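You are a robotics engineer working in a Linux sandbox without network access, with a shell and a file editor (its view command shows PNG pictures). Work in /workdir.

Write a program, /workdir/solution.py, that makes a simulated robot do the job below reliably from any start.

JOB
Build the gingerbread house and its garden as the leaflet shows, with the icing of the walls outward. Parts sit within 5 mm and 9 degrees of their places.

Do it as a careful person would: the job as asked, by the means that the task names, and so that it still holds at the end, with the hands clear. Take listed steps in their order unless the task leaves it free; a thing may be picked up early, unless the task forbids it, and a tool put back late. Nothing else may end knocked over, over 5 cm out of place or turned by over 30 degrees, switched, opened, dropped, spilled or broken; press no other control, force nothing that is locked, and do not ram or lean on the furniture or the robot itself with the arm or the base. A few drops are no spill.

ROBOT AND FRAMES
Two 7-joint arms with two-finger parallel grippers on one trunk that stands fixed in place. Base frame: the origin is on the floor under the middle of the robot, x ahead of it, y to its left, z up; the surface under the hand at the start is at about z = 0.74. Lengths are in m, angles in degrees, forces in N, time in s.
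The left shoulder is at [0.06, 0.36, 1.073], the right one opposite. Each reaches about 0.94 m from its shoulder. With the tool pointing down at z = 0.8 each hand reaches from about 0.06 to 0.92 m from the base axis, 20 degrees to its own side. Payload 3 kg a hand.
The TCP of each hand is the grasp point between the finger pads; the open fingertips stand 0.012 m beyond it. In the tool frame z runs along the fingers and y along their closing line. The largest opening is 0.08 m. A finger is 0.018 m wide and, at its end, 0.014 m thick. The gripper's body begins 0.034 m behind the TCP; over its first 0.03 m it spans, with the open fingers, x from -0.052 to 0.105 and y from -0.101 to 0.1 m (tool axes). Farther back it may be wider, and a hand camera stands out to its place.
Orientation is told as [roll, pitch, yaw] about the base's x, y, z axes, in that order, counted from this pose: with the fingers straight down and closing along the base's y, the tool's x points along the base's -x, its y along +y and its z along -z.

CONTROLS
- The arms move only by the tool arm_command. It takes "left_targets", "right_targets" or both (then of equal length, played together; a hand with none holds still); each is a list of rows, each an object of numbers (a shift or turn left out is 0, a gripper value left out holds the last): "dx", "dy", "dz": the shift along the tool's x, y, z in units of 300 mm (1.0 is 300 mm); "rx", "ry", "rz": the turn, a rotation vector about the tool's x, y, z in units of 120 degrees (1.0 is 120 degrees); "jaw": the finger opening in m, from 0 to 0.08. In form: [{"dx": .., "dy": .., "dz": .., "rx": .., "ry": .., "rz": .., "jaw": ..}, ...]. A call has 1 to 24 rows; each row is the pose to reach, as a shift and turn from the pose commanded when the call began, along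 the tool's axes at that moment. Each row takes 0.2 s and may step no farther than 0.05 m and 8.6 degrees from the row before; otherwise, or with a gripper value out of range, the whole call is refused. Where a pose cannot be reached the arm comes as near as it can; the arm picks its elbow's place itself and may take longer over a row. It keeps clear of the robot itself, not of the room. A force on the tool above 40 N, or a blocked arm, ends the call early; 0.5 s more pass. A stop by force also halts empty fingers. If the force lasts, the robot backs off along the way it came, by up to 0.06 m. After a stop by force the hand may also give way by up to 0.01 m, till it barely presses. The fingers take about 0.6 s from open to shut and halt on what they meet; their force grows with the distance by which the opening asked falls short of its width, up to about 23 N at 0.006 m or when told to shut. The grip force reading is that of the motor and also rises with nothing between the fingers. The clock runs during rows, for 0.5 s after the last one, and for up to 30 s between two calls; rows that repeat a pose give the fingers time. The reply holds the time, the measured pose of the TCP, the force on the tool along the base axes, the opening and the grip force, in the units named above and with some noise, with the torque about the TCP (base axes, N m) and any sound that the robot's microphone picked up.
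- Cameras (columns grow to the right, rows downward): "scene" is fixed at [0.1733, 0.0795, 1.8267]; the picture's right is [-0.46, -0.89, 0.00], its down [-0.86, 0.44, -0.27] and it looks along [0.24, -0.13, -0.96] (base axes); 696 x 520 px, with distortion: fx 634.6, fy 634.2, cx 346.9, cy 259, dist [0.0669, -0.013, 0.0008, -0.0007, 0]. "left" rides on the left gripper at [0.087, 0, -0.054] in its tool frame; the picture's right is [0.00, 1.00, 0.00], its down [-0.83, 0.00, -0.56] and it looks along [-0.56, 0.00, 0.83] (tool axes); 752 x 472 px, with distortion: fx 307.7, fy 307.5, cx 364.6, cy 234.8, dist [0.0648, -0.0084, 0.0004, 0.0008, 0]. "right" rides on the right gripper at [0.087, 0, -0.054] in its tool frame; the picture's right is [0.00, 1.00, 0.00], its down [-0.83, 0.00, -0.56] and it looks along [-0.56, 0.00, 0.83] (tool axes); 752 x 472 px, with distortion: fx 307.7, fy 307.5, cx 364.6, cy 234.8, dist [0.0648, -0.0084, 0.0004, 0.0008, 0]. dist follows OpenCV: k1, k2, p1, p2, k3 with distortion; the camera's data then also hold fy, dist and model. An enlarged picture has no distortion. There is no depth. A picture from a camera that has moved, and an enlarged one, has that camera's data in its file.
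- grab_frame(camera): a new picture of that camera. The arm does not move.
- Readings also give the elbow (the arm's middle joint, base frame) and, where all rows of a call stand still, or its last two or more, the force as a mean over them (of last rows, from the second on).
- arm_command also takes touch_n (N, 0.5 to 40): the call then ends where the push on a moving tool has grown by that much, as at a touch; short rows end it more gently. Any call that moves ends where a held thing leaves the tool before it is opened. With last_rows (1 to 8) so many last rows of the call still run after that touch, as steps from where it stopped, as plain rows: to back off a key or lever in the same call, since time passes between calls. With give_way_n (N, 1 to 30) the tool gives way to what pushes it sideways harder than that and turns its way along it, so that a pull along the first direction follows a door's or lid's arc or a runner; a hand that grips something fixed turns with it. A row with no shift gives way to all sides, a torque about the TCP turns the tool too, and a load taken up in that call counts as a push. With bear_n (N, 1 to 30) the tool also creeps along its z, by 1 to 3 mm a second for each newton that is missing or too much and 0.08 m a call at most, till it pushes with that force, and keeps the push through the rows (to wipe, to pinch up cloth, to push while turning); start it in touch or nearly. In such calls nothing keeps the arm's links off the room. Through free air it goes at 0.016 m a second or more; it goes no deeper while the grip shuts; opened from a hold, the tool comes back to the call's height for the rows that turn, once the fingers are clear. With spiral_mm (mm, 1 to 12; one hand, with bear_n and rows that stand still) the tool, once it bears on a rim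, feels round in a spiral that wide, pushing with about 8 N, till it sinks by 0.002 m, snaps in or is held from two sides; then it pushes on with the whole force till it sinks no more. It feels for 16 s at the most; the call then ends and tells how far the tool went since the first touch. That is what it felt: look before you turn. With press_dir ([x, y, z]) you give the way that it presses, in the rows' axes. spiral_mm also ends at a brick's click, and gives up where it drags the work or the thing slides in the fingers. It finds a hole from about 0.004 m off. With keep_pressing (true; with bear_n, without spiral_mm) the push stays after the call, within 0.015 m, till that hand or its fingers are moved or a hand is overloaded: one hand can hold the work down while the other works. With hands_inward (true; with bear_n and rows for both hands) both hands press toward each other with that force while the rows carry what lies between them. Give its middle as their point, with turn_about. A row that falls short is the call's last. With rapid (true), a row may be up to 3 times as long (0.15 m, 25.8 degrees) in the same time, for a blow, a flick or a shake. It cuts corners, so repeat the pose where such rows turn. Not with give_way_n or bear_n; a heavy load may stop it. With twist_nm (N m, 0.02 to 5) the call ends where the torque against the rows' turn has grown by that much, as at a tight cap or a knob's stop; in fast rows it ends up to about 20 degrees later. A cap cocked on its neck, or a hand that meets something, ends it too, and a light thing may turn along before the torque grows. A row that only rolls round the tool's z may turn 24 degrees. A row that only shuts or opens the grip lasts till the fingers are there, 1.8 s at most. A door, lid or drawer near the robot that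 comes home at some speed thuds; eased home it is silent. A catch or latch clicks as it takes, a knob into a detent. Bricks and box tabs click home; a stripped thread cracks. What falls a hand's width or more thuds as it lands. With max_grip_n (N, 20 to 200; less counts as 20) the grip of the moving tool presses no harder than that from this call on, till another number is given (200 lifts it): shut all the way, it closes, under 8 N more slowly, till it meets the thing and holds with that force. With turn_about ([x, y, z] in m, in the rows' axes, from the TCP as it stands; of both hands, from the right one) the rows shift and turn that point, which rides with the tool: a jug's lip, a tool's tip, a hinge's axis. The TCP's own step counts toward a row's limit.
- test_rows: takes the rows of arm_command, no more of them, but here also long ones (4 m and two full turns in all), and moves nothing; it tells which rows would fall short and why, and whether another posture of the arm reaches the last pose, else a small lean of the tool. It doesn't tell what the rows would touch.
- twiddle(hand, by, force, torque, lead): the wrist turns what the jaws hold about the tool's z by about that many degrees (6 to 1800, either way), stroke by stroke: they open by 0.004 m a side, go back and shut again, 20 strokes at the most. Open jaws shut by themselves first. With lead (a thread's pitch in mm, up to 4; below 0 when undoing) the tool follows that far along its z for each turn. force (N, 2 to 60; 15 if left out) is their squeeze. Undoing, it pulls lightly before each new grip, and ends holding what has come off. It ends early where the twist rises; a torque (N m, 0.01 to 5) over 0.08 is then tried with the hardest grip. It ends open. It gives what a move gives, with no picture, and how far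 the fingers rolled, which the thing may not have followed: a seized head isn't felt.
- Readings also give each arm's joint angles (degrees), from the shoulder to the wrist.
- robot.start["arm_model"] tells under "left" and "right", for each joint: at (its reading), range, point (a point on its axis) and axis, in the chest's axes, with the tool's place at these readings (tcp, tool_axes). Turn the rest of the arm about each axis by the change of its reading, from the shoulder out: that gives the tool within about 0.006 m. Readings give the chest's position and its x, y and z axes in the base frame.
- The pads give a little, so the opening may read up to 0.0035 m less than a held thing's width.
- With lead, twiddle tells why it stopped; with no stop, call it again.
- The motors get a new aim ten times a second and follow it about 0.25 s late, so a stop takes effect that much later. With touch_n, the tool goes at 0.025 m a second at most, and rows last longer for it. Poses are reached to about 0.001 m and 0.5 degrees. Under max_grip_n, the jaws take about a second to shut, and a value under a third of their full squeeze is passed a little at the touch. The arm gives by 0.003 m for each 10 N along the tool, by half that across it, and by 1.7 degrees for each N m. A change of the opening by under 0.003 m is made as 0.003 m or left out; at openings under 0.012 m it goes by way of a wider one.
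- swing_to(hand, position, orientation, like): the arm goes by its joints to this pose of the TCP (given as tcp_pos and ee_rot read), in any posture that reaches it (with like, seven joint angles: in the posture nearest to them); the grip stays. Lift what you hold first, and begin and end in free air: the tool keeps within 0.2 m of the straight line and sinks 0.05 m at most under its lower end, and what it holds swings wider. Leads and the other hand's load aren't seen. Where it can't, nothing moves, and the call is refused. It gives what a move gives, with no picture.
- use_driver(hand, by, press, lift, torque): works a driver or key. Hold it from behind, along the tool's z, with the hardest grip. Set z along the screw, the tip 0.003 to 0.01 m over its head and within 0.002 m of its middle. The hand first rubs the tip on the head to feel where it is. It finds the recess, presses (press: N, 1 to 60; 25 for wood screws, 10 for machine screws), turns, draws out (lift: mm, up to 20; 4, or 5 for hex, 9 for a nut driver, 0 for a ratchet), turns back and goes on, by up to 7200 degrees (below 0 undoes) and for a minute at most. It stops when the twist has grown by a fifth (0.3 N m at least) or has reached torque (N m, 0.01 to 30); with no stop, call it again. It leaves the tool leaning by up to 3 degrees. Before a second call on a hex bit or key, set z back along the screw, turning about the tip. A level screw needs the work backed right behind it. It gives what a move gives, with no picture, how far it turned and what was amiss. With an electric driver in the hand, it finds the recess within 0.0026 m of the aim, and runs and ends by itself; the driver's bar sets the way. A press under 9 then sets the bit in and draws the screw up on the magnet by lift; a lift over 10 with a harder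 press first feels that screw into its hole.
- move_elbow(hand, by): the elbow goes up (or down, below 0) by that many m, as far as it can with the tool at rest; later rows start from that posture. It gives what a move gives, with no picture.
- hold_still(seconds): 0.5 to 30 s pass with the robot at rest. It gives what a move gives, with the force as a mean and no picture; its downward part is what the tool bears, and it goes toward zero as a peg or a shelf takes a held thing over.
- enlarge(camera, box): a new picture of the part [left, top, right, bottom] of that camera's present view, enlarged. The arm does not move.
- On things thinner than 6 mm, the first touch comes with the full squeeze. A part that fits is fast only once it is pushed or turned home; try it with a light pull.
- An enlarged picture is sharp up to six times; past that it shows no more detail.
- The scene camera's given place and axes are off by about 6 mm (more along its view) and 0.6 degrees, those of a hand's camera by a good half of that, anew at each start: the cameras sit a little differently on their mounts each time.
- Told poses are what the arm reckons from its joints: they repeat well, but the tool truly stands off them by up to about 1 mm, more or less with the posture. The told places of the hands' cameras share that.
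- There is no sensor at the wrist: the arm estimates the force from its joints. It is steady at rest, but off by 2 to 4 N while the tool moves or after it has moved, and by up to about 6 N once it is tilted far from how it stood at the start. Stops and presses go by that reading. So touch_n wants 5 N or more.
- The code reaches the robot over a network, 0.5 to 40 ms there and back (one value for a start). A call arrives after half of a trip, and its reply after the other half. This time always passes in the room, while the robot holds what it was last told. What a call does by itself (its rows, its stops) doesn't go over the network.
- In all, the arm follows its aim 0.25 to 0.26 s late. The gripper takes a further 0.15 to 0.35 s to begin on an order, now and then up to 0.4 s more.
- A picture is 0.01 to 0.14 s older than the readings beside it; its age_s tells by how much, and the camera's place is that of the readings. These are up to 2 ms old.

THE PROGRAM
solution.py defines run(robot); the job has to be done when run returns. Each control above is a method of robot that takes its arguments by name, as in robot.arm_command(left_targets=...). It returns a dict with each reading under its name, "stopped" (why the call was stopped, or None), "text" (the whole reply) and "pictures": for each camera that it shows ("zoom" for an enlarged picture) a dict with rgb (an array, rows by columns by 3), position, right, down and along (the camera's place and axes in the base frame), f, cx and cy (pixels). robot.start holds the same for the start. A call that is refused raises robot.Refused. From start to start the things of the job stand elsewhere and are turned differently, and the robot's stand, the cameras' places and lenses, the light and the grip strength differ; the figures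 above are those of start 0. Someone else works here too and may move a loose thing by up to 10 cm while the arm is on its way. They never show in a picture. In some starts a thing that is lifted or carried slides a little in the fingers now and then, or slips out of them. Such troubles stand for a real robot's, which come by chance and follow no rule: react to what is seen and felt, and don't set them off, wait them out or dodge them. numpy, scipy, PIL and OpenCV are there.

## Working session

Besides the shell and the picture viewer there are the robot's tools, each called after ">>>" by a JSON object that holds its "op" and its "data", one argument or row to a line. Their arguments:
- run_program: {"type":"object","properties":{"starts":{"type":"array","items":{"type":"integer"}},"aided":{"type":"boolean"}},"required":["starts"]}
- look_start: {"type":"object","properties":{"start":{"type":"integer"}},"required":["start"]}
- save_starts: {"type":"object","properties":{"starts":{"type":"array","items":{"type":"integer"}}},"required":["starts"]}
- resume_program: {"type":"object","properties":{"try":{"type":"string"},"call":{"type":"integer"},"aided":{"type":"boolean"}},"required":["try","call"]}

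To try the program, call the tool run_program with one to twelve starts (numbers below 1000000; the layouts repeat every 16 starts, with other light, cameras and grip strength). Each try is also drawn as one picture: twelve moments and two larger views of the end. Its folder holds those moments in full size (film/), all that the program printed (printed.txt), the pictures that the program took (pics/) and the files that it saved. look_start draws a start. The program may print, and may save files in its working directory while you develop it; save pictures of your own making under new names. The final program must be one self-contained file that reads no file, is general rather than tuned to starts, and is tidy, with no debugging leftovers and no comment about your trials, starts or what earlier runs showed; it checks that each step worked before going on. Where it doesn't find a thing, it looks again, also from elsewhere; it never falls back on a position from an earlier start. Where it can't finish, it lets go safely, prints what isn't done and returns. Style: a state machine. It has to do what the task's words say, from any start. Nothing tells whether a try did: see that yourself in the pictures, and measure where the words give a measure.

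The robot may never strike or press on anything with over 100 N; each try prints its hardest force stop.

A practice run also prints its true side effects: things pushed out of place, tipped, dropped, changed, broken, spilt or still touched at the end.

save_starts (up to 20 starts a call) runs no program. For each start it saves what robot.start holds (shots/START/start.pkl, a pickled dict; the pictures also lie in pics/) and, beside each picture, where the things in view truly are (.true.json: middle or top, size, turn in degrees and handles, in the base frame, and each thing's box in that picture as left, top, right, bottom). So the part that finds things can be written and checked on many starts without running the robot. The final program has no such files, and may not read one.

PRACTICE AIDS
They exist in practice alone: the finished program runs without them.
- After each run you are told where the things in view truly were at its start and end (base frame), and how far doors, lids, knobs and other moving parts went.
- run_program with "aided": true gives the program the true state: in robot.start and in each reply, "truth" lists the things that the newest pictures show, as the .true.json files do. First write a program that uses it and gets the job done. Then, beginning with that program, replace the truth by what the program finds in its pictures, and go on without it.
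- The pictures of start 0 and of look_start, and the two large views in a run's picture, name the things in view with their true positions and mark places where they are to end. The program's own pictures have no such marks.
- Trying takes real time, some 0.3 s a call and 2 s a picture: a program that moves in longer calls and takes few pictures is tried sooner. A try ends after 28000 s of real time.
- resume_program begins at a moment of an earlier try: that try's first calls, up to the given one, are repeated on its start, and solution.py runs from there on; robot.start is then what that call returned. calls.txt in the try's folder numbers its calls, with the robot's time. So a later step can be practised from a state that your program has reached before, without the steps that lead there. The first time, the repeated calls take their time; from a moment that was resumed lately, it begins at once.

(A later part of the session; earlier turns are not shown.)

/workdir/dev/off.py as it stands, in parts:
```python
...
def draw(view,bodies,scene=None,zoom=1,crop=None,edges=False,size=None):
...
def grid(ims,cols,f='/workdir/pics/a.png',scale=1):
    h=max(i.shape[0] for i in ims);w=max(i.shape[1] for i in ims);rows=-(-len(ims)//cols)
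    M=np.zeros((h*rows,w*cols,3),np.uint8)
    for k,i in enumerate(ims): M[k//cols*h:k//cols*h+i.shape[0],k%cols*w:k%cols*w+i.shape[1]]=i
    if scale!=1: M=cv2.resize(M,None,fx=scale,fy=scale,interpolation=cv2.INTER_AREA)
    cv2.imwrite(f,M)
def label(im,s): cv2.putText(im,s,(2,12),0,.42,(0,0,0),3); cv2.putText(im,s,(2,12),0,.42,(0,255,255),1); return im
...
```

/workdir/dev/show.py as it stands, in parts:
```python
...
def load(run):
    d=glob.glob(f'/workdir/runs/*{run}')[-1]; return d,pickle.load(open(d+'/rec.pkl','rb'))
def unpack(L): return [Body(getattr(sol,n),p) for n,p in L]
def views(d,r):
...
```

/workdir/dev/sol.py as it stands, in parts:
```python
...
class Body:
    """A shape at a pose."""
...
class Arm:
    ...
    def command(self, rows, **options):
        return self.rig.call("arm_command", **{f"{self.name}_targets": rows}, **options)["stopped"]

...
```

View /workdir/pics/a.png

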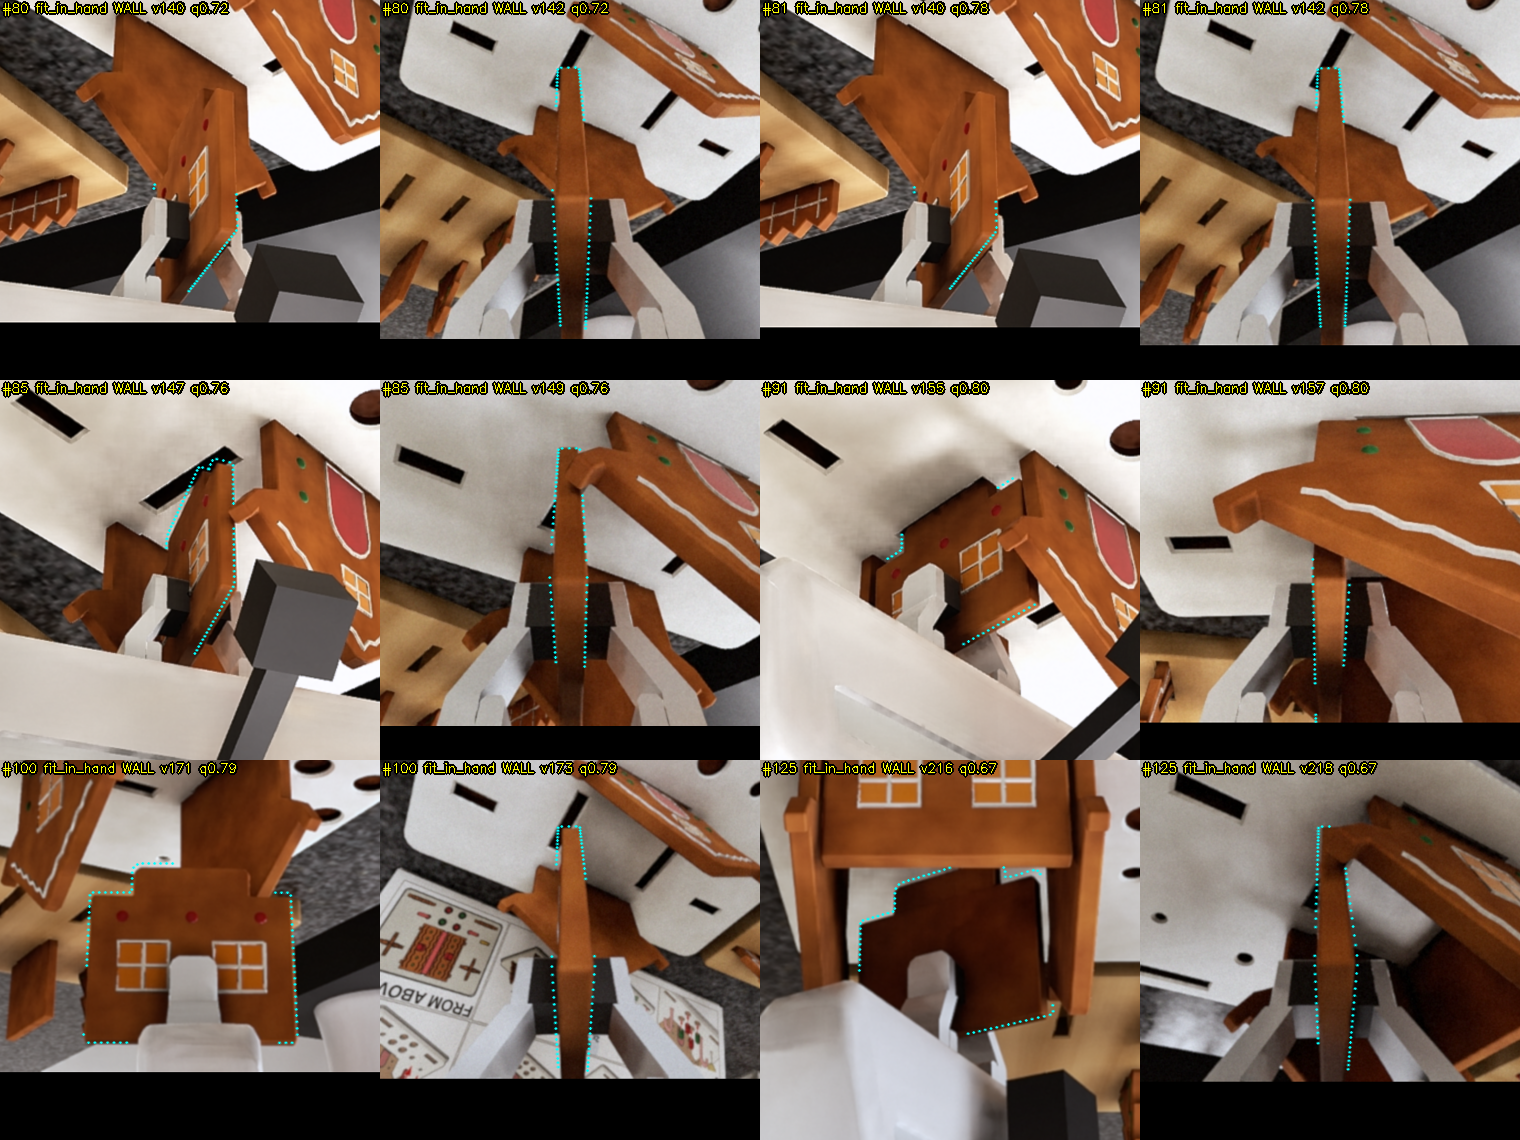

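```bash
cd /workdir; awk '/^(11|12) /{p=1} /^13 /{p=0} p' runs/023_start22/log.txt | grep -E "fit_in_hand|STOP|SETBACK|^1[12] (SEAT|PICK)|placed|hold|refine|pick" | sed -e 's/the force on the tool changed.*got//' -e 's/arm_command//' | cut -c1-150 > /tmp/a.txt; head -22 /tmp/a.txt; echo ...; grep -n "candy" /tmp/a.txt | head -3; tail -32 /tmp/a.txt
```

```text
   #241 refine LOLLIPOP v[467, 471] q=0.55/0.23 d=[-0.1  0.5 -1.2 -0.1  0.1 -0.1]
   lollipop left cost 8.0 w 29.3 hold [ 0.  11.7  1.  -0.  60.  90. ] gap 7 tool [ 390.4 -121.2  757.3    0.1  -30.   -36.3]
11 PICK call 471 clock 707
   #242 pick LOLLIPOP v[479] q=0.90/0.90 d=[ 0.3 -0.1  1.1  0.   0.1 -0. ]
   #246 fit_in_hand LOLLIPOP v[490, 492] q=0.38/0.37 d=[ 0.   0.3 -0.3 -0.4 -0.1  0.2]
   #247 fit_in_hand LOLLIPOP v[490, 492] q=0.47/0.56 d=[-1.  -0.6 -0.  -5.1  4.4 -1.3]
11 SEAT call 492 clock 752
   STOP 494  row 7 (left hand):  [array([ 0. , -0.6, -0.3]), array([-2.2, -2.2,  2.4])]
   STOP 495  row 5 (left hand):  [array([-0.6, -1.6, -0.2]), array([-2.2, -2.2,  2.4])]
   #251 fit_in_hand LOLLIPOP v[497, 499] q=0.43/0.43 d=[ 0.1  0.3 -0.3  2.6  0.1  0.4]
   #252 fit_in_hand LOLLIPOP v[497, 499] q=0.44/0.41 d=[ 0.8  0.7 -0.5  5.  -2.1  2.8]
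   SETBACK the part stopped 11 mm and 2 degrees off its place
   #256 fit_in_hand LOLLIPOP v[504, 506] q=0.45/0.43 d=[ 0.   0.1  0.1  0.5 -0.1  0.2]
   #257 fit_in_hand LOLLIPOP v[504, 506] q=0.46/0.51 d=[ 0.1 -0.4  0.6 -2.2  2.3  0. ]
11 SEAT call 506 clock 765
   STOP 508  row 8 (left hand):  [array([-0.9,  0. , -1.7]), array([-1.5, -2.5,  1.8])]
   STOP 509  row 4 (left hand):  [array([-0.4, -1.5, -0.9]), array([-1.6, -2. ,  2. ])]
   #261 fit_in_hand LOLLIPOP v[511, 513] q=0.43/0.44 d=[ 0.  -0.1  0.3  0.2 -0.   0.2]
   #262 fit_in_hand LOLLIPOP v[511, 513] q=0.41/0.50 d=[ 0.  -0.7  0.5 -2.6  2.6  0.5]
   SETBACK the part stopped 11 mm and 0 degrees off its place
   #266 fit_in_hand LOLLIPOP v[518, 520] q=0.44/0.44 d=[ 0.  -0.   0.2 -0.4 -0.1  0.1]
   #267 fit_in_hand LOLLIPOP v[518, 520] q=0.46/0.51 d=[-0.2 -0.4  1.  -2.6  1.   0.5]
...
118:   candy cane right cost 6.1 w 33.8 hold [12.  11.5 45.   0.  45.  90. ] gap 7 tool [ 488.2 -259.5  803.6    3.4   43.7    2.9]
   STOP 755  row 7 (left hand):  [array([0.2, 0.3, 1.1]), array([-3.1,  0.3,  1. ])]
   STOP 756  row 6 (left hand):  [array([-0.1,  0. ,  1.7]), array([-3. ,  0.3,  1. ])]
   #393 fit_in_hand LOLLIPOP v[758, 760] q=0.29/0.00 d=[-0.2  0.1  0.2  0.6  0.2  0.2]
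   #394 fit_in_hand LOLLIPOP v[758, 760] q=0.33/0.00 d=[ 0.1  0.2  0.2 -0.1 -6.7  3.7]
   SETBACK the part stopped 11 mm and 0 degrees off its place
   STOP 761  row 3 (left hand):  [array([ 0.3, -0.6,  0.6]), array([-2.9,  0. , -0.3])]
   candy cane right cost 6.1 w 33.8 hold [12.  11.5 45.   0.  45.  90. ] gap 7 tool [ 488.2 -259.5  803.6    3.4   43.7    2.9]
12 PICK call 772 clock 1128
   #396 pick CANE v[777] q=0.96/0.96 d=[ 0.6  0.9  0.2 -0.2  0.  -0.9] T [-0.9 -0.  -1.2] 3
   #400 fit_in_hand CANE v[788, 790] q=0.89/0.89 d=[-0.2 -1.5 -0.1 -1.3  0.3  0.2] T [ 1.  -0.5 -2.2] 2
   #401 fit_in_hand CANE v[788, 790] q=0.95/1.00 d=[-3.6  0.4  0.4  0.7  4.8  0.4] T [ 2.2  1.7 -2. ] 2
12 SEAT call 790 clock 1162
   STOP 792  row 6 (right hand):  [array([-1.1,  0.4, -1.1]), array([-2. ,  4.2, -0.3])]
   STOP 793  row 6 (right hand):  [array([-1.2,  0.2, -1.1]), array([ 0. ,  4.1, -1.6])]
   #405 fit_in_hand CANE v[795, 797] q=0.89/0.96 d=[ 0.  -0.9  0.7 -1.3 -0.1 -0. ] T [ 1.4  0.6 -0.2] 4
   #406 fit_in_hand CANE v[795, 797] q=0.90/1.00 d=[-1.  -0.4  1.4 -0.7  1.2  0. ] T [ 1.7  1.1 -0.7] 4
   SETBACK the part stopped 13 mm and 1 degrees off its place
   #410 fit_in_hand CANE v[802, 804] q=0.90/0.96 d=[ 0.1 -0.1  0.2 -0.1 -0.2 -0.2] T [ 1.1  0.4 -0.6] 3
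   #411 fit_in_hand CANE v[802, 804] q=0.90/0.95 d=[ 0.2 -0.2  0.7 -0.2 -0.2 -0.6] T [ 1.   0.4 -1.1] 3
12 SEAT call 804 clock 1176
   STOP 806  row 8 (right hand):  [array([-1. ,  0. , -1.4]), array([-3.8,  3.1, -1.6])]
   STOP 807  row 6 (right hand):  [array([-1. , -0.1, -1.4]), array([-0.8,  4.4, -2.3])]
   #415 fit_in_hand CANE v[809, 811] q=0.81/0.89 d=[-0.3 -0.1  1.4 -0.4  0.2 -0.1] T [1.8 0.6 1. ] 2
   #416 fit_in_hand CANE v[809, 811] q=0.82/1.00 d=[-1.7  0.5  4.   0.7  2.1  0.1] T [ 1.9  1.4 -1.4] 2
   SETBACK the part stopped 11 mm and 1 degrees off its place
   #420 fit_in_hand CANE v[816, 818] q=0.80/0.91 d=[-0.2  0.1  1.1  0.3  0.2  0. ] T [1.7 0.8 0.6] 2
   #421 fit_in_hand CANE v[816, 818] q=0.83/0.99 d=[-0.3 -0.   2.4  0.4  0.5 -0.3] T [ 1.5  0.8 -0.7] 2
12 SEAT call 818 clock 1189
   STOP 820  row 7 (right hand):  [array([-0.6,  0.5, -1.2]), array([-1.3,  2.6, -1.6])]
   #425 fit_in_hand CANE v[823, 825] q=0.81/1.00 d=[-0.1  0.8  0.3  1.3  0.1  0.1] T [ 1.2 -0.1 -1.2] 2
   #426 fit_in_hand CANE v[823, 825] q=0.83/1.00 d=[-0.6  1.5  1.2  2.1  0.8  0.3] T [ 1.5  0.3 -2. ] 2
   placed [ 2.2 -0.7  0.1 -0.5  1.1  0.2]
```

```bash
cd /workdir/dev; python show.py 023_start22 247 251 400 405 410 425
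```

```text
(no output)
```

View /workdir/pics/a.png

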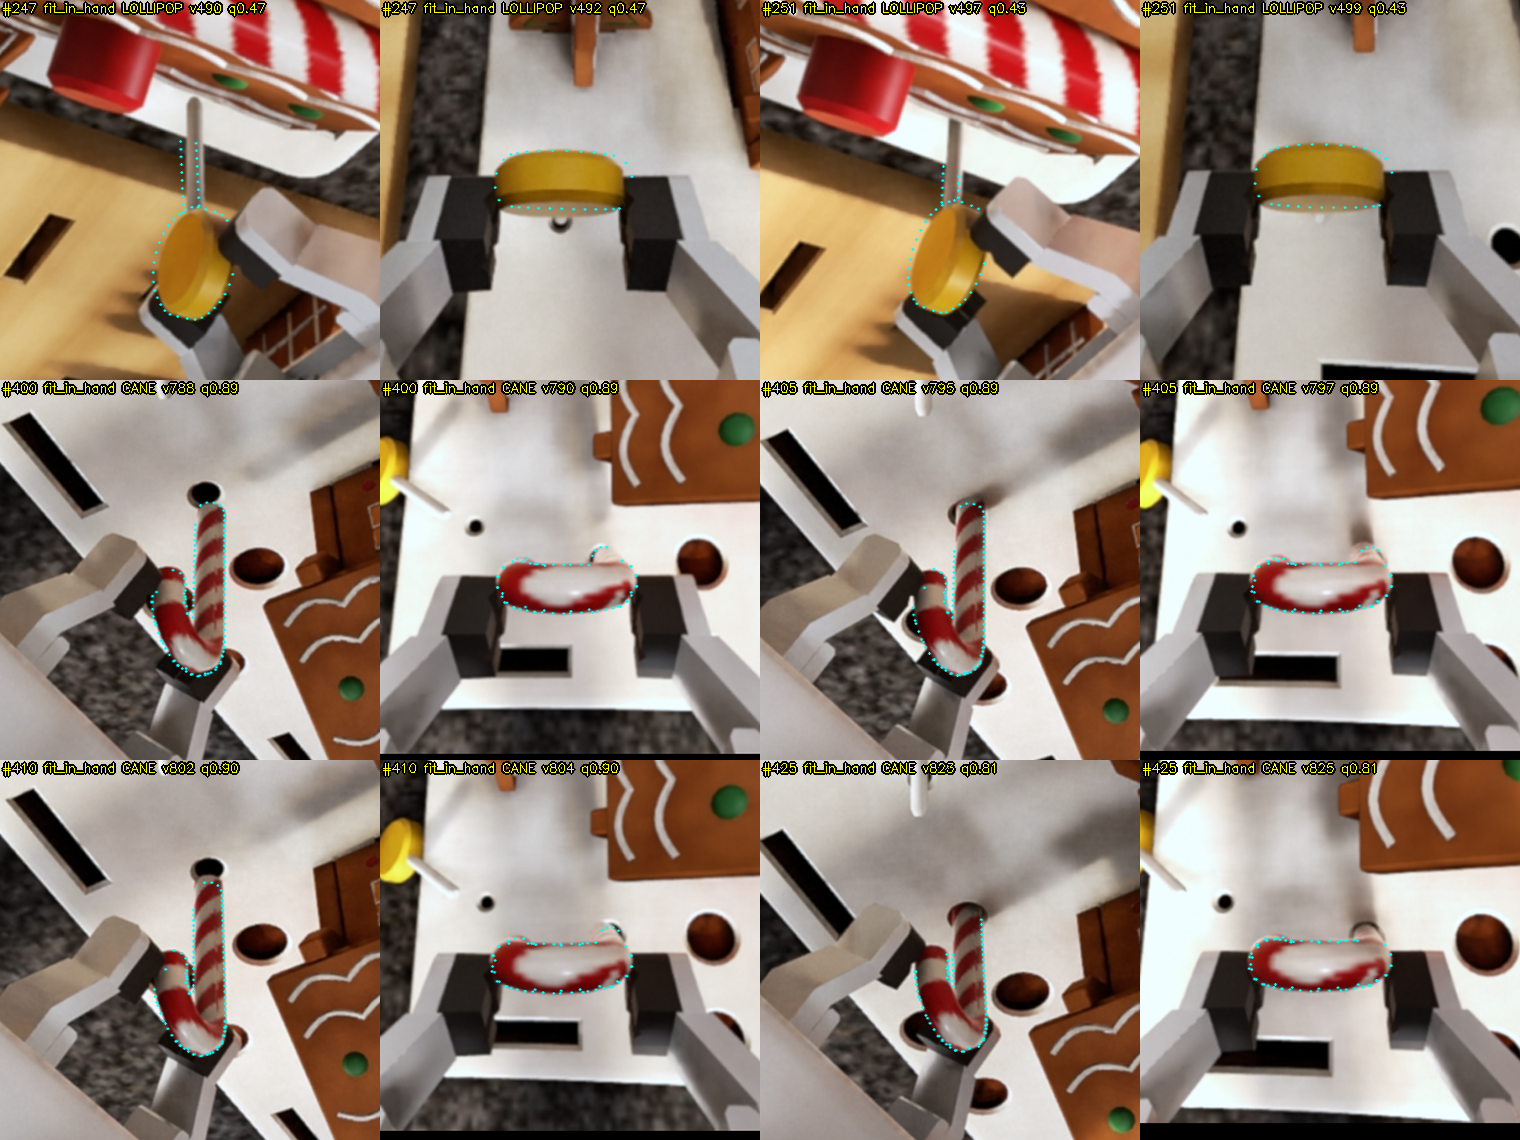

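```bash
cd /workdir/dev; cat off.py; grep -n "^12 VERIFY" -A8 ../runs/023_start22/log.txt | cut -c1-160; grep -n "#40[2-4]\|#39[7-9]" ../runs/023_start22/log.txt | cut -c1-160; for s in 19 25 26; do grep -h "verify \(CANE\|LOLLI\)" -A1 ../runs/023_start$s/log.txt | cut -c1-160; done
```

```text
"""offline helpers"""
import pickle,time,sys,os
from sol import *
np.set_printoptions(precision=2,suppress=True,linewidth=170)
def campose(p):
    T=np.eye(4); T[:3,:3]=Rotation.from_matrix(np.array([p['right'],p['down'],p['along']]).T).as_matrix(); T[:3,3]=np.array(p['position'])*1000; return T
def toolpose(rep,h): return frame(np.array(rep[h+'_tcp_pos'])*1000,*rep[h+'_ee_rot'])@DOWN
def handbodies(T,w): return [Body(PALM,T),Body(FINGER,T@frame((0,w/2,0))),Body(FINGER,T@HALF_TURN@frame((0,w/2,0)))]
def mkview(e,corr=None,gain=1):
    T=campose(e['p']); T=T if corr is None else corr(e['h'],T)
    return View(e['p'],T,handbodies(toolpose(e['rep'],e['h']),e['rep'][e['h']+'_grip_width']*1000),gain)
def draw(view,bodies,scene=None,zoom=1,crop=None,edges=False,size=None):
    im=np.clip(view.rgb,0,255).astype(np.uint8)[...,::-1].copy(); o=np.zeros(2)
    if crop is not None:
        c,ins=view.project(crop.centre[None]); r=1.35*crop.shape.radius*view.focus[0]/norm(crop.centre-view.origin)+6
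        if size: zoom=size/(2*r)
        o=c[0]-r; n=size or int(2*r*zoom)
        im=cv2.warpAffine(im,np.array([[zoom,0,-o[0]*zoom],[0,zoom,-o[1]*zoom]],float),(n,n),flags=cv2.INTER_CUBIC)
    elif zoom!=1: im=cv2.warpAffine(im,np.array([[zoom,0,0],[0,zoom,0]],float),(int(im.shape[1]*zoom),int(im.shape[0]*zoom)),flags=cv2.INTER_CUBIC)
    for b in bodies:
        sc=[x for x in (scene if scene is not None else bodies) if x is not b and x.shape is not b.shape or norm(x.centre-b.centre)>12]
        pts=view.outline(b,sc)[1]
        for u in view.project(pts)[0]: cv2.circle(im,tuple(((u-o)*zoom*8).astype(int)),6,(255,255,0),-1,cv2.LINE_AA,3)
        if edges and (e:=view.edges(b,sc,2)):
            for u in view.project(e.seen)[0]: cv2.circle(im,tuple(((u-o)*zoom*8).astype(int)),6,(255,0,255),-1,cv2.LINE_AA,3)
    return im
def grid(ims,cols,f='/workdir/pics/a.png',scale=1):
    h=max(i.shape[0] for i in ims);w=max(i.shape[1] for i in ims);rows=-(-len(ims)//cols)
    M=np.zeros((h*rows,w*cols,3),np.uint8)
    for k,i in enumerate(ims): M[k//cols*h:k//cols*h+i.shape[0],k%cols*w:k%cols*w+i.shape[1]]=i
    if scale!=1: M=cv2.resize(M,None,fx=scale,fy=scale,interpolation=cv2.INTER_AREA)
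    cv2.imwrite(f,M)
def label(im,s): cv2.putText(im,s,(2,12),0,.42,(0,0,0),3); cv2.putText(im,s,(2,12),0,.42,(0,255,255),1); return im
def py(T): return np.r_[T[:3,3],Rotation.from_matrix(T[:3,:3]).as_euler('xyz',degrees=True)]
751:12 VERIFY call 828 clock 1203
752-   #427 track_base BASE v[830, 832] q=0.89/0.93 d=[ 0.1  0.8 -0.4 -0.  -0.  -0.2] T [-0.1 -0.7  0.3] 0
753-   #428 anchor BASE v[830] q=0.86/0.86 d=[ 0.4  0.1  0.1  0.  -0.  -0.2]
754-   #429 anchor BASE v[832] q=0.93/0.93 d=[ 0.1  0.8 -0.4 -0.  -0.  -0.1]
755-   #430 verify CANE v[830, 832] q=0.80/0.83 d=[ 2.2 -0.7  0.1 -0.5  1.1  0.2] T [ 0.1 -1.  -0.4] 3
756-   placed [ 2.2 -0.7  0.1 -0.5  1.1  0.2]
757-13 CHOOSE call 832 clock 1205
758-13 STUDY call 832 clock 1205
759-   #431 fit_part CANE v[837, 841] q=0.78/0.59 d=[-0.2  1.2 -0.1  1.5 -0.4  1.5] T [-0.3 -0.4 -0.1] 3
702:   #397 track_base BASE v[788, 790] q=0.89/0.92 d=[ 0.1  0.8 -0.3 -0.  -0.  -0.1] T [-0.2 -0.7  0.2] 0
703:   #398 anchor BASE v[788] q=0.86/0.86 d=[ 0.4  0.2  0.   0.  -0.  -0.1]
704:   #399 anchor BASE v[790] q=0.88/0.88 d=[ 0.   0.8 -0.4 -0.  -0.  -0. ]
710:   #402 track_base BASE v[795, 797] q=0.84/0.86 d=[ 0.1  0.8 -0.4 -0.  -0.  -0.1] T [-0.1 -0.6  0.3] 0
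711:   #403 anchor BASE v[795] q=0.82/0.82 d=[ 0.4  0.2  0.   0.  -0.  -0.1]
712:   #404 anchor BASE v[797] q=0.87/0.87 d=[ 0.1  0.8 -0.5 -0.  -0.  -0. ]
   #343 verify LOLLIPOP v[690, 692] q=0.82/1.00 d=[ 0.  -0.9 -1.6 -0.3 -5.5 -0.4]
   #344 anchor BASE v[698] q=0.85/0.85 d=[-0.3 -0.5 -0.  -0.  -0.  -0. ]
--
   #346 verify LOLLIPOP v[698, 702] q=0.75/0.56 d=[-0.1 -0.2 -1.7 -0.   2.2  0.7]
   placed [-0.1 -0.2 -1.7 -0.   2.2  0.7]
--
   #362 verify CANE v[741, 743] q=0.83/1.00 d=[ 0.9  0.2 -2.3  0.3  2.2  0.2] T [-0.5  0.4  2.1] 3
   #363 anchor BASE v[749] q=0.86/0.86 d=[-0.3 -0.4  0.3 -0.  -0.  -0.1]
--
   #365 verify CANE v[749, 753] q=0.95/0.91 d=[ 2.2 -2.7 -0.1 -2.4  1.6  1.1] T [-2.3 -0.8 -0.1] 3
   placed [ 2.2 -2.7 -0.1 -2.4  1.6  1.1]
   #429 verify LOLLIPOP v[862, 864] q=0.92/0.93 d=[-2.1  2.9 -1.5 -3.2 -1.8  0.2]
   placed [-2.1  2.9 -1.5 -3.2 -1.8  0.2]
--
   #445 verify CANE v[904, 906] q=1.00/1.00 d=[-0.3 -0.2  1.1  0.5  2.3 -0.2] T [-0.3  0.2 -1.9] 2
   placed [-0.3 -0.2  1.1  0.5  2.3 -0.2]
--
   #469 verify CANE v[1024, 1026] q=0.99/0.97 d=[ 0.4 -0.3  0.4 -0.1  1.1 -0.6] T [ 0.   0.8 -1.4] 1
   placed [ 0.4 -0.3  0.4 -0.1  1.1 -0.6]
```

```bash
cd /workdir/dev; cat > t8.py <<'E'
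from show import *
ims=[]
for run,k in (('023_start22',405),('023_start22',430),('023_start19',365)):
    d,R=load(run); r=R['rec'][k]; b=Body(getattr(sol,r['name']),r['pose']); sc=unpack(r['scene'])
    for v in views(d,r):
        ims.append(label(draw(v,[b,sc[0]],[b]+sc,crop=b,size=500,edges=True),f'{k} v{v.n}'))
grid(ims,3)
E
python t8.py
```

```text
(no output)
```

View /workdir/pics/a.png

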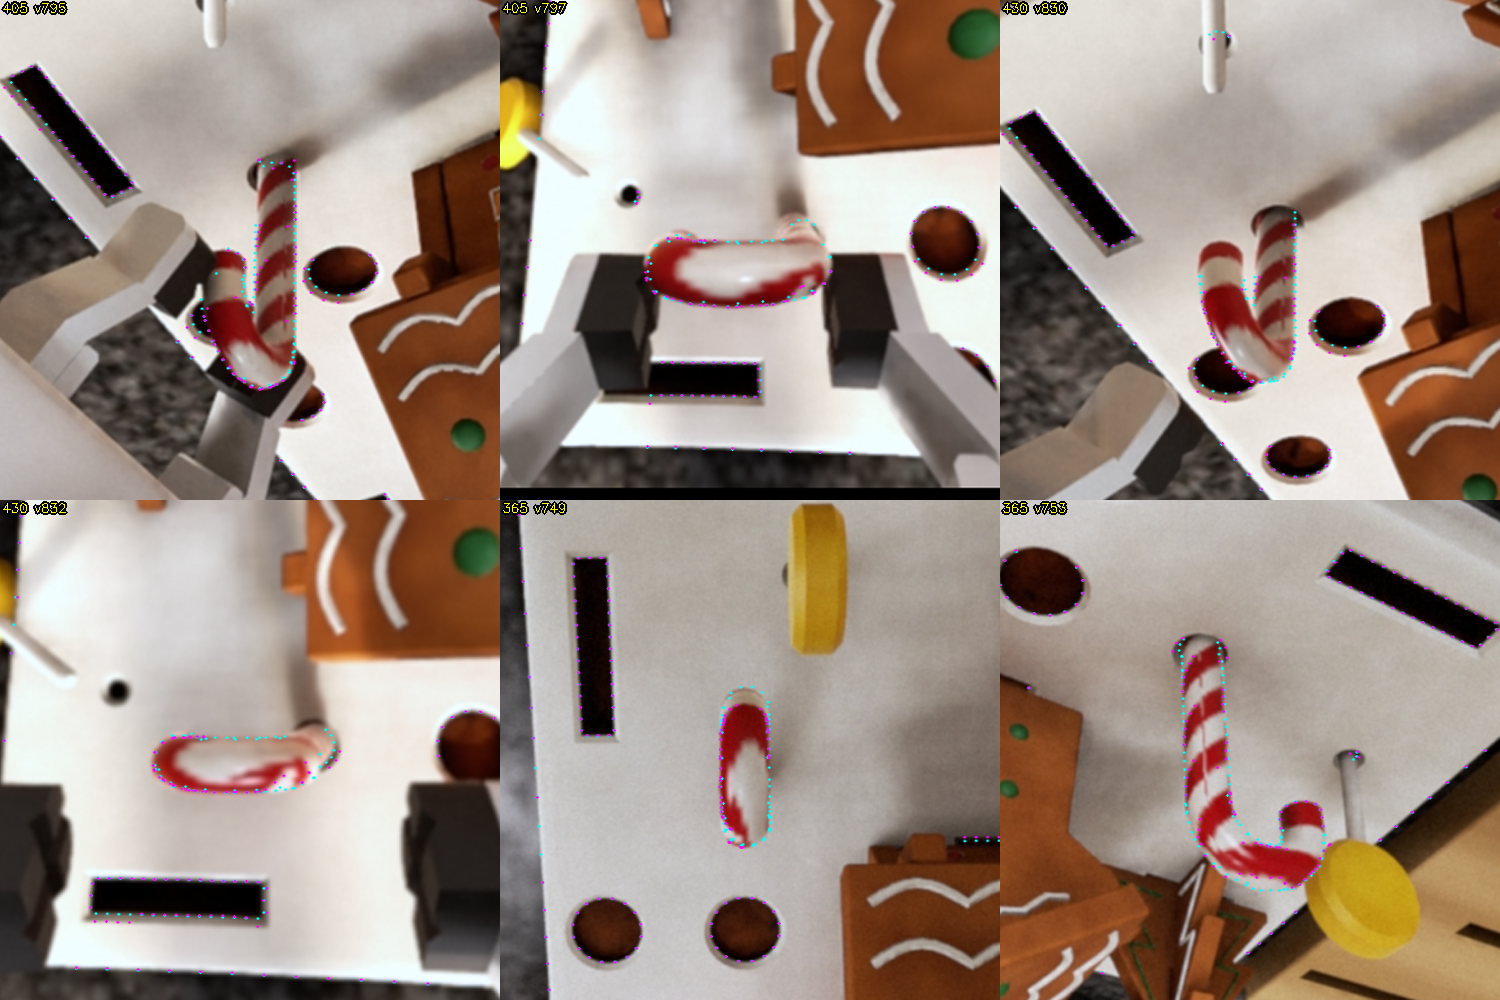

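```bash
cd /workdir; pkill -f kin.py; tail -3 dev/kin.txt; cat dev/kin.py dev/sim.py; for s in 19 22 25 26; do grep -h "verify \(ROOF\|STICK\|.*GUMDROP\)" runs/023_start$s/log.txt | cut -c1-120; done; awk '/^5 PICK/{p=1} /^5 (SEARCH)/{exit} p' runs/023_start19/log.txt | grep -v anchor | cut -c1-150 | head -30
```

```text
13 0:l0.6 1:l0.7 2:l0.7 3:l0.7 4:r2.5 5:r1.4 6:r5.1>(lolli) r4.2 7:l1.0 8:l0.7 9:l2.2 10:l2.3 11:r6.7 12:r4.8 13:r2.5 14:r7.4 15:r6.9 16:r6.8 17:l6.2 18:l2.8 19:l4.5 | moves 366 cpu 93
14 0:l0.6 1:l1.1 2:l0.9 3:l1.2 4:r1.1 5:r1.5 6:r5.1 7:l1.4 8:l1.6 9:l2.4 10:l2.4 11:r10.9>(lolli) r4.0>(lolli) r4.0>(lolli) r3.1>(red g) r8.5 12:r6.4 13:r6.2 14:r7.2 15:r7.0 16:l3.4 17:[PLAN:no grip would do] [PLAN:no grip would do] [PLAN:no grip would do] 18:l2.8 19:r4.0 | moves 450 cpu 153
15 0:l0.6 1:l0.8 2:l0.8 3:l1.0 4:r1.5 5:r1.3 6:r3.9 7:l1.2 8:l1.2 9:l2.2 10:l2.4 11:r8.2>(lolli) r8.3 12:r6.1 13:r3.1 14:r7.1 15:r6.8 16:r4.8 17:[PLAN:no grip would do] [PLAN:no grip would do] [PLAN:no grip would do] 18:l2.9 19:l5.6 | moves 398 cpu 119
"""kinematic dry run of the whole job on the surveyed layouts (no vision)"""
from sim import *
from multiprocessing import Pool
import io,contextlib
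def one(lay):
    j=world(lay); w=j.world; rig=w.rig; rig.readings=dict(rig.readings); out=[]; n=[0]
    def put(arm,q):
        T=arm.chain.forward(q[None])[0][0]; R=rig.readings; R[arm.name+'_joint angles']=q; R[arm.name+'_tcp_pos']=T[:3,3]/1000; R[arm.name+'_ee_rot']=py(T@DOWN)[3:]; n[0]+=1
    def glide(arm,goal,pace=20,touch=None,lead=None):
        q=arm.chain.follow(arm.joints,goal)
        if q is None:
            q,_=arm.chain.solve(goal,arm.joints[None],False); q=q[0]; m=offset(arm.chain.forward(q[None])[0][0],goal)
            if norm(m)>3: out.append('!glide'); return False
        put(arm,q); return True
    def grip(arm,o): rig.readings[arm.name+'_grip_width']=max(o,0)/1000; rig.readings[arm.name+'_gripper_force']=0
    def pinch(arm,o): grip(arm,o-1); rig.readings[arm.name+'_gripper_force']=9; arm.pinched=arm.opening
    class V(Camera):
        def fill(s,*a): return 1,1
    def look(arm,*a): c=arm.camera(arm.tool); c.__class__=V; return c
    Arm.glide,Arm.swing,Arm.grip,Arm.pinch,Arm.look=glide,lambda a,g,q:put(a,q),grip,pinch,look
    sol.fit=lambda b,*a,**k:Fit(b.pose,1,1,None); sol.refine=lambda k,p,*a:Fit(p,1,1,None)
    for a in w.arms: put(a,a.joints)
    FIX={7:frame((583.85,-504.23,756.4),15.43,13.39,65.44),14:frame((574.8,-481.21,756.25),14.46,1.8,83.73)}
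    for p in w.parts:
        if p.pose is None: p.pose=FIX[lay]
        elif p.kind is LOLLY and not p.slab and abs(p.pose[2,1])>.9: p.pose=frame((*p.pose[:2,3],745),rx=90,rz=heading(p.pose[:3,2])+90)
        elif 'gum' in p.kind.name and 20<angle(p.pose[:3,2],UP)<70: p.pose=frame((*p.centre[:2],740))
    st=State.NEXT; j.surveyed=True; t0=time.process_time()
    while st is not State.DONE:
        t=time.process_time(); s0=st
        try: st=getattr(j,st.name.lower())()
        except Setback as e:
            out.append(f'[{s0.name}:{e}]'); j.setbacks+=4; st=State.RECOVER
            if j.setbacks>9:
                p=j.candidates()[0]; p.pose,p.slab,p.step=j.strategy.goal(j.step).pose,w.base,j.step; st=State.NEXT
                for a in w.arms: a.load=None
                if s0 is State.PARK: break
        if s0 is State.NEXT and j.step: out.append(f'{[s is j.step for s in STEPS].index(True)}:')
        if s0 is State.PLAN and st is State.PICK: r=j.route; out.append(f'{r.arm.name[0]}{r.cost:.1f}'+('' if r.target.slab is w.base else f'>({j.part.kind.name[:5]})'))
        if s0 is State.CARRY and st is State.ALIGN and not j.witness: out.append('NW')
        if time.process_time()-t>12: out.append(f'({s0.name} {time.process_time()-t:.0f}s)')
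    print(lay,' '.join(out).replace(': ',':'),f'| moves {n[0]} cpu {time.process_time()-t0:.0f}',flush=True)
if __name__=='__main__':
    with Pool(2,maxtasksperchild=1) as P: P.map(one,[int(a) for a in sys.argv[1:]] or range(16),1)
"""offline worlds from the survey-only runs 021/022"""
from off import *
import glob,sol
class Fake:
    class Refused(Exception): pass
def world(lay):
    d=glob.glob(f'/workdir/runs/02[12]_start{32+lay}')[0]; R=pickle.load(open(d+'/rec.pkl','rb'))
    r=Fake(); r.start=R['start']; j=Job(r); w=j.world
    for s,(n,p) in zip(w.slabs,R['slabs']): s.pose=p
    w.leaflets=[Body(LEAFLET,p) for n,p in R['leaflets']]
    kinds={k.name:k for k,_ in RACK_PARTS+BOARD_PARTS}
    for i,((n,p,_),h) in enumerate(zip(R['parts'],R['homes'])):
        w.parts.append(Part(kinds[n],(w.rack if i<10 else w.board) if h else None,p))
    return j
def topview(w,size=1.0,x=(250,800),y=(-650,250)):
    im=np.zeros((int((x[1]-x[0])*size),int((y[1]-y[0])*size),3),np.uint8)+40
    col={GINGER:(30,80,160),WOOD:(120,170,210),RED:(0,0,255),GREEN:(0,200,0),YELLOW:(0,230,255),WHITE:(230,230,230),STRIPED:(200,120,255),0:(60,60,60),DARK:(0,0,0)}
    P=[(moved(b.pose,c),k) for b in w.leaflets+w.scene() for c,k in zip(b.shape.pieces,b.shape.colours)]
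    for c,k in sorted(P,key=lambda e:e[0][:,2].max()):
        cv2.fillConvexPoly(im,cv2.convexHull(np.int32(np.c_[y[1]-c[:,1],x[1]-c[:,0]]*size)),col[k])
    return im
if __name__=='__main__':
    ims=[]
    for lay in range(16):
        w=world(lay).world; ims.append(label(topview(w,.5,(250,800),(-620,180)),str(lay)))
        print(lay,[p.kind.name for p in w.parts if p.pose is None],[f'{p.kind.name[:3]}:{p.centre[2]-740:.0f}/{angle(p.pose[:3,2],UP):.0f}' for p in w.parts[14:] if p.pose is not None])
    grid(ims,4)
   #184 verify ROOF v[324, 326] q=0.92/0.92 d=[ 2.6 -0.2  1.   0.1 -0.4 -0.3] T [-0.   4.4  6.4] 35
   #200 verify ROOF v[361, 363] q=0.04/0.02 d=[-2.4 -0.3 -4.2 -2.5  6.5 -2.1]
   #203 verify ROOF v[367, 370] q=0.03/0.03 d=[ 2.1  2.2  0.  -5.4  0.3  4.1]
   #233 verify ROOF v[419, 421] q=0.65/0.83 d=[ 2.  -1.1  1.6  0.  -0.1 -0.4] T [-0.4 -4.   5.2] 35
   #249 verify STICK v[456, 458] q=0.85/0.90 d=[-2.4  0.2  0.9 -0.4 -0.2  0.2] T [ 0.7  0.1 -1.2] 4
   #383 verify RED_GUMDROP v[822, 824] q=0.90/0.85 d=[ 1.5  1.   1.6 -0.4 -1.1 -0.7]
   #401 verify GREEN_GUMDROP v[921, 923] q=0.73/0.74 d=[ 0.5  0.5  2.7  2.1 -2.4  0. ]
   #131 verify ROOF v[237, 239] q=0.90/0.87 d=[ 3.2  1.2  0.9  0.1 -0.5 -0.1] T [-0.4  3.5  6.8] 35
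   #134 verify ROOF v[244, 247] q=0.90/0.86 d=[ 2.9  1.2  1.4  0.  -0.4  0. ] T [-0.4  3.4  6.1] 35
   #150 verify ROOF v[284, 286] q=0.73/0.96 d=[-1.7  0.6  0.8  0.1 -0.2  0.3] T [ 0.1 -5.1  6. ] 35
   #166 verify STICK v[321, 323] q=0.83/0.83 d=[-2.4  0.1  0.1  0.1 -0.2  0.3] T [ 0.  -0.2 -0.8] 4
   #467 verify RED_GUMDROP v[962, 964] q=0.80/0.68 d=[0.9 1.1 1.7 0.  0.6 0.5]
   #483 verify GREEN_GUMDROP v[1001, 1003] q=0.77/0.77 d=[  5.    0.   -2.    1.7 -10.2  -0.1]
   #486 verify GREEN_GUMDROP v[1008, 1011] q=0.81/0.74 d=[ 1.4 -0.4  3.2  0.6 -4.1 -3. ]
   #502 verify GREEN_GUMDROP v[1045, 1047] q=0.84/0.83 d=[-0.4 -0.6  2.9 -3.9  3.  -0.7]
   #518 verify RED_GUMDROP v[1087, 1089] q=0.93/0.90 d=[ 1.4  1.7  2.4  4.7 -4.7  0.9]
   #521 verify RED_GUMDROP v[1095, 1098] q=0.79/0.75 d=[ 1.3  0.2  3.2 -0.1 -7.3  0.2]
   #305 verify ROOF v[584, 586] q=0.84/0.86 d=[ 2.1  0.6  1.1  0.2 -0.2 -0.5] T [-3.6 -0.9  5. ] 35
   #321 verify ROOF v[621, 623] q=0.82/0.94 d=[-2.5  0.3  1.3 -0.2  0.4 -0.4] T [3.4 0.7 5.1] 35
   #337 verify STICK v[659, 661] q=0.79/0.89 d=[-2.6 -0.2  0.8 -0.5 -0.3  0.6] T [ 0.3  0.3 -0.6] 1
   #485 verify RED_GUMDROP v[1064, 1066] q=0.89/0.86 d=[-0.2  0.7  2.5 -0.2 -0.4  0.1]
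   #501 verify GREEN_GUMDROP v[1105, 1107] q=0.79/0.65 d=[ 1.8 -0.5  2.2  1.  -2.6  1.5]
   #517 verify GREEN_GUMDROP v[1145, 1147] q=0.80/0.72 d=[0.6 0.4 2.6 1.  0.7 0.7]
   #533 verify RED_GUMDROP v[1183, 1185] q=0.85/0.87 d=[ 1.1  0.4  2.5  0.1 -0.5  0.1]
   #157 verify ROOF v[305, 307] q=0.09/0.03 d=[  3.1  -8.7   3.  -10.7  11.6  -5.8]
   #160 verify ROOF v[312, 315] q=0.02/0.00 d=[-3.2 -1.   6.5  2.7 -3.6  0.5]
   #191 verify ROOF v[361, 363] q=0.09/0.03 d=[  0.3  -6.8  -0.5 -10.4   9.4  -5.4]
   #194 verify ROOF v[368, 371] q=0.02/0.01 d=[-1.8 -0.7  2.   7.6 -2.1  3.3]
   #224 verify ROOF v[429, 431] q=0.02/0.02 d=[-0.5 -1.1 -2.4 -3.8 -1.2  0.1]
   #227 verify ROOF v[435, 438] q=0.06/0.09 d=[ 0.7 -1.9  3.9  5.1  9.4  1.3]
   #245 verify ROOF v[487, 489] q=0.03/0.06 d=[ 2.4 -1.   0.  -2.2  0.   0.8]
   #248 verify ROOF v[493, 496] q=0.06/0.04 d=[ 8.2 -0.1  5.4  5.6 -0.9  0.7]
   #278 verify ROOF v[540, 542] q=0.04/0.04 d=[-1.1  1.1 -0.5 -2.2 12.1 -2.9]
   #281 verify ROOF v[546, 549] q=0.05/0.10 d=[ -6.7  -4.3   4.7 -16.   -2.8  -4.4]
   #297 verify ROOF v[582, 584] q=0.06/0.07 d=[-3.4  0.3  4.8  3.   9.9  2.6]
   #300 verify ROOF v[588, 591] q=0.04/0.03 d=[-3.5 -2.4  7.6 -3.7 -1.4 -3.8]
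   #335 verify ROOF v[649, 651] q=0.07/0.06 d=[ 5.5 -0.7 -0.1 -2.8 -2.   3.6]
   #338 verify ROOF v[655, 658] q=0.01/0.01 d=[-2.3 -0.2  3.3 -1.6  2.1 -1.8]
   #354 verify ROOF v[691, 693] q=0.04/0.06 d=[ 1.7 -0.3  0.7  0.  -1.  -0.5]
   #357 verify ROOF v[697, 700] q=0.03/0.05 d=[ 2.1  6.8  1.1 11.5  3.1 -3. ]
   #401 verify ROOF v[764, 766] q=0.11/0.09 d=[-0.9  2.1 -9.6 10.9  1.   3.8]
   #404 verify ROOF v[771, 774] q=0.02/0.00 d=[-1.3  2.8  5.6 -5.8 -2.3 -1.8]
   #435 verify ROOF v[825, 827] q=0.12/0.06 d=[-2.9 -1.9 -0.3  8.2 -0.8  6.4]
   #438 verify ROOF v[831, 834] q=0.02/0.01 d=[ 0.6  2.1  3.2 -8.5 -1.1 -1. ]
   #454 verify ROOF v[870, 872] q=0.06/0.03 d=[ 2.2  2.9  5.  -0.9  3.3  6.6]
   #457 verify ROOF v[877, 880] q=0.01/0.00 d=[-3.7  3.2  4.3 -3.9 -1.1 -0.2]
   #489 verify ROOF v[938, 940] q=0.07/0.02 d=[ 2.4 -0.4 -2.2 -2.4 -5.2 -0.8]
   #492 verify ROOF v[944, 947] q=0.02/0.02 d=[ 2.7  2.2  1.  -4.8  1.1 -2.4]
   #508 verify ROOF v[980, 982] q=0.11/0.03 d=[-4.1  2.4 -3.7  2.4 -5.4 18.1]
   #511 verify ROOF v[986, 989] q=0.03/0.04 d=[-2.6  5.2  4.   9.7  1.2  7.2]
   #560 verify ROOF v[1061, 1063] q=0.09/0.08 d=[-1.6 -2.  -2.6  3.1 -5.5  3.7]
   #563 verify ROOF v[1067, 1070] q=0.06/0.09 d=[-2.3  3.5  7.3 -3.4  6.8  1.1]
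   #579 verify STICK v[1104, 1106] q=0.04/0.08 d=[-2.6 -2.7 -3.5  1.6  1.  -0.2]
   #582 verify STICK v[1110, 1113] q=0.13/0.25 d=[-2.6 -1.1 -0.8 -0.3 -2.2 -7.2]
   #613 verify STICK v[1167, 1169] q=0.16/0.22 d=[-2.6 -0.5 -2.4 -1.5 -3.9  1.2]
   #616 verify STICK v[1174, 1177] q=0.07/0.13 d=[ 5.8 -1.7 -4.3  0.4 -4.8 -0.1]
   #646 verify STICK v[1230, 1232] q=0.14/0.25 d=[-4.4 -1.6  5.1 -1.4 -4.3 -0.3]
   #649 verify STICK v[1237, 1240] q=0.05/0.09 d=[-3.2  3.9  4.8 -6.  -5.2  0.1]
   #675 verify STICK v[1288, 1290] q=0.29/0.57 d=[-4.6 -1.4  9.2 -1.3 -1.5  0.4]
   #678 verify STICK v[1294, 1297] q=0.05/0.09 d=[-5.1 -0.5 -4.1  1.   7.1 -0.7]
   #740 verify STICK v[1391, 1393] q=0.15/0.27 d=[-5.8 -2.5  1.8 -0.4 -0.7 -0.2]
   #743 verify STICK v[1398, 1401] q=0.04/0.08 d=[-5.6  2.2  0.7 -5.  -5.8  0.1]
   #767 verify STICK v[1450, 1452] q=0.08/0.14 d=[-6.1  0.9  1.6 -3.1  4.6  2.2]
   #770 verify STICK v[1456, 1459] q=0.07/0.12 d=[ 1.1 -2.3 -4.4  0.3  0.8  0. ]
5 PICK call 334 clock 494
   #186 pick ROOF v[338] q=0.99/0.99 d=[ 0.2  0.6 -0.1 -0.1 -0.4  0.1] T [-0.7 -0.4 -0.4] 0
   opening 18.2 squeeze 14 width 20
5 CARRY call 342 clock 507
   cost 1.1 gap 7 drop 1.0 height 14 witness True tool [513.3 -43.  853.4  -0.  -35.   90.4]
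5 ALIGN call 346 clock 517
   #187 track_base BASE v[348, 350] q=0.95/0.97 d=[-0.3  0.3 -0.5 -0.   0.   0.1] T [-0.3  0.2  0.8] 0
   #190 fit_in_hand ROOF v[348, 350] q=0.62/0.38 d=[ 1.6 -0.1 -1.2 -0.3 -1.8 -0. ] T [-0.3 -6.2  5.6] 35
   #191 fit_in_hand ROOF v[348, 350] q=0.73/0.64 d=[ 3.5 -0.5 -3.7 -0.3 -1.9 -0.2]
5 SEAT call 350 clock 519
   #192 track_base BASE v[354, 356] q=0.84/0.97 d=[-0.7  0.2 -0.5 -0.   0.   0.1] T [-0.2 -0.3  0.8] 0
   #195 fit_in_hand ROOF v[354, 356] q=0.47/0.54 d=[ 0.3  0.1 -0.1  0.3 -0.6  0.1]
   #196 fit_in_hand ROOF v[354, 356] q=0.47/0.52 d=[ 0.4  0.  -0.3  0.4 -0.8  0.2]
5 RELEASE call 356 clock 524
5 VERIFY call 359 clock 528
   #197 track_base BASE v[361, 363] q=0.85/1.00 d=[-0.6  0.3 -0.3 -0.   0.   0.1] T [-0.3 -0.1  0.6] 0
   #200 verify ROOF v[361, 363] q=0.04/0.02 d=[-2.4 -0.3 -4.2 -2.5  6.5 -2.1]
   #203 verify ROOF v[367, 370] q=0.03/0.03 d=[ 2.1  2.2  0.  -5.4  0.3  4.1]
   SETBACK the part sits 4 mm and 7 degrees off its place
5 RECOVER call 370 clock 542
5 CHOOSE call 370 clock 542
```

```bash
cd /workdir; cat dev/mont.py; python - <<'E'
import cv2,glob,numpy as np
fs=sorted(glob.glob('runs/02[123]_start*/pics/000_right.png'))
ims=[cv2.putText(cv2.resize(cv2.imread(f),(300,188),interpolation=cv2.INTER_AREA),f.split('/')[1][9:],(2,14),0,.5,(0,255,255),1) for f in fs]
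while len(ims)%5: ims.append(ims[0]*0)
cv2.imwrite('pics/a.png',np.vstack([np.hstack(ims[i:i+5]) for i in range(0,len(ims),5)]))
E
```

```text
import sys
from PIL import Image, ImageDraw
out=sys.argv[1]; cols=int(sys.argv[2]); sc=float(sys.argv[3]); fs=sys.argv[4:]
ims=[Image.open(f).convert('RGB') for f in fs]
w=int(max(i.width for i in ims)*sc);h=int(max(i.height for i in ims)*sc)
rows=(len(ims)+cols-1)//cols
M=Image.new('RGB',(w*cols,h*rows))
for k,im in enumerate(ims):
    im=im.resize((int(im.width*sc),int(im.height*sc)),Image.LANCZOS)
    ImageDraw.Draw(im).text((3,3),'/'.join(fs[k].split('/')[-2:])[-40:],fill=(0,255,255))
    M.paste(im,((k%cols)*w,(k//cols)*h))
M.save(out)
```

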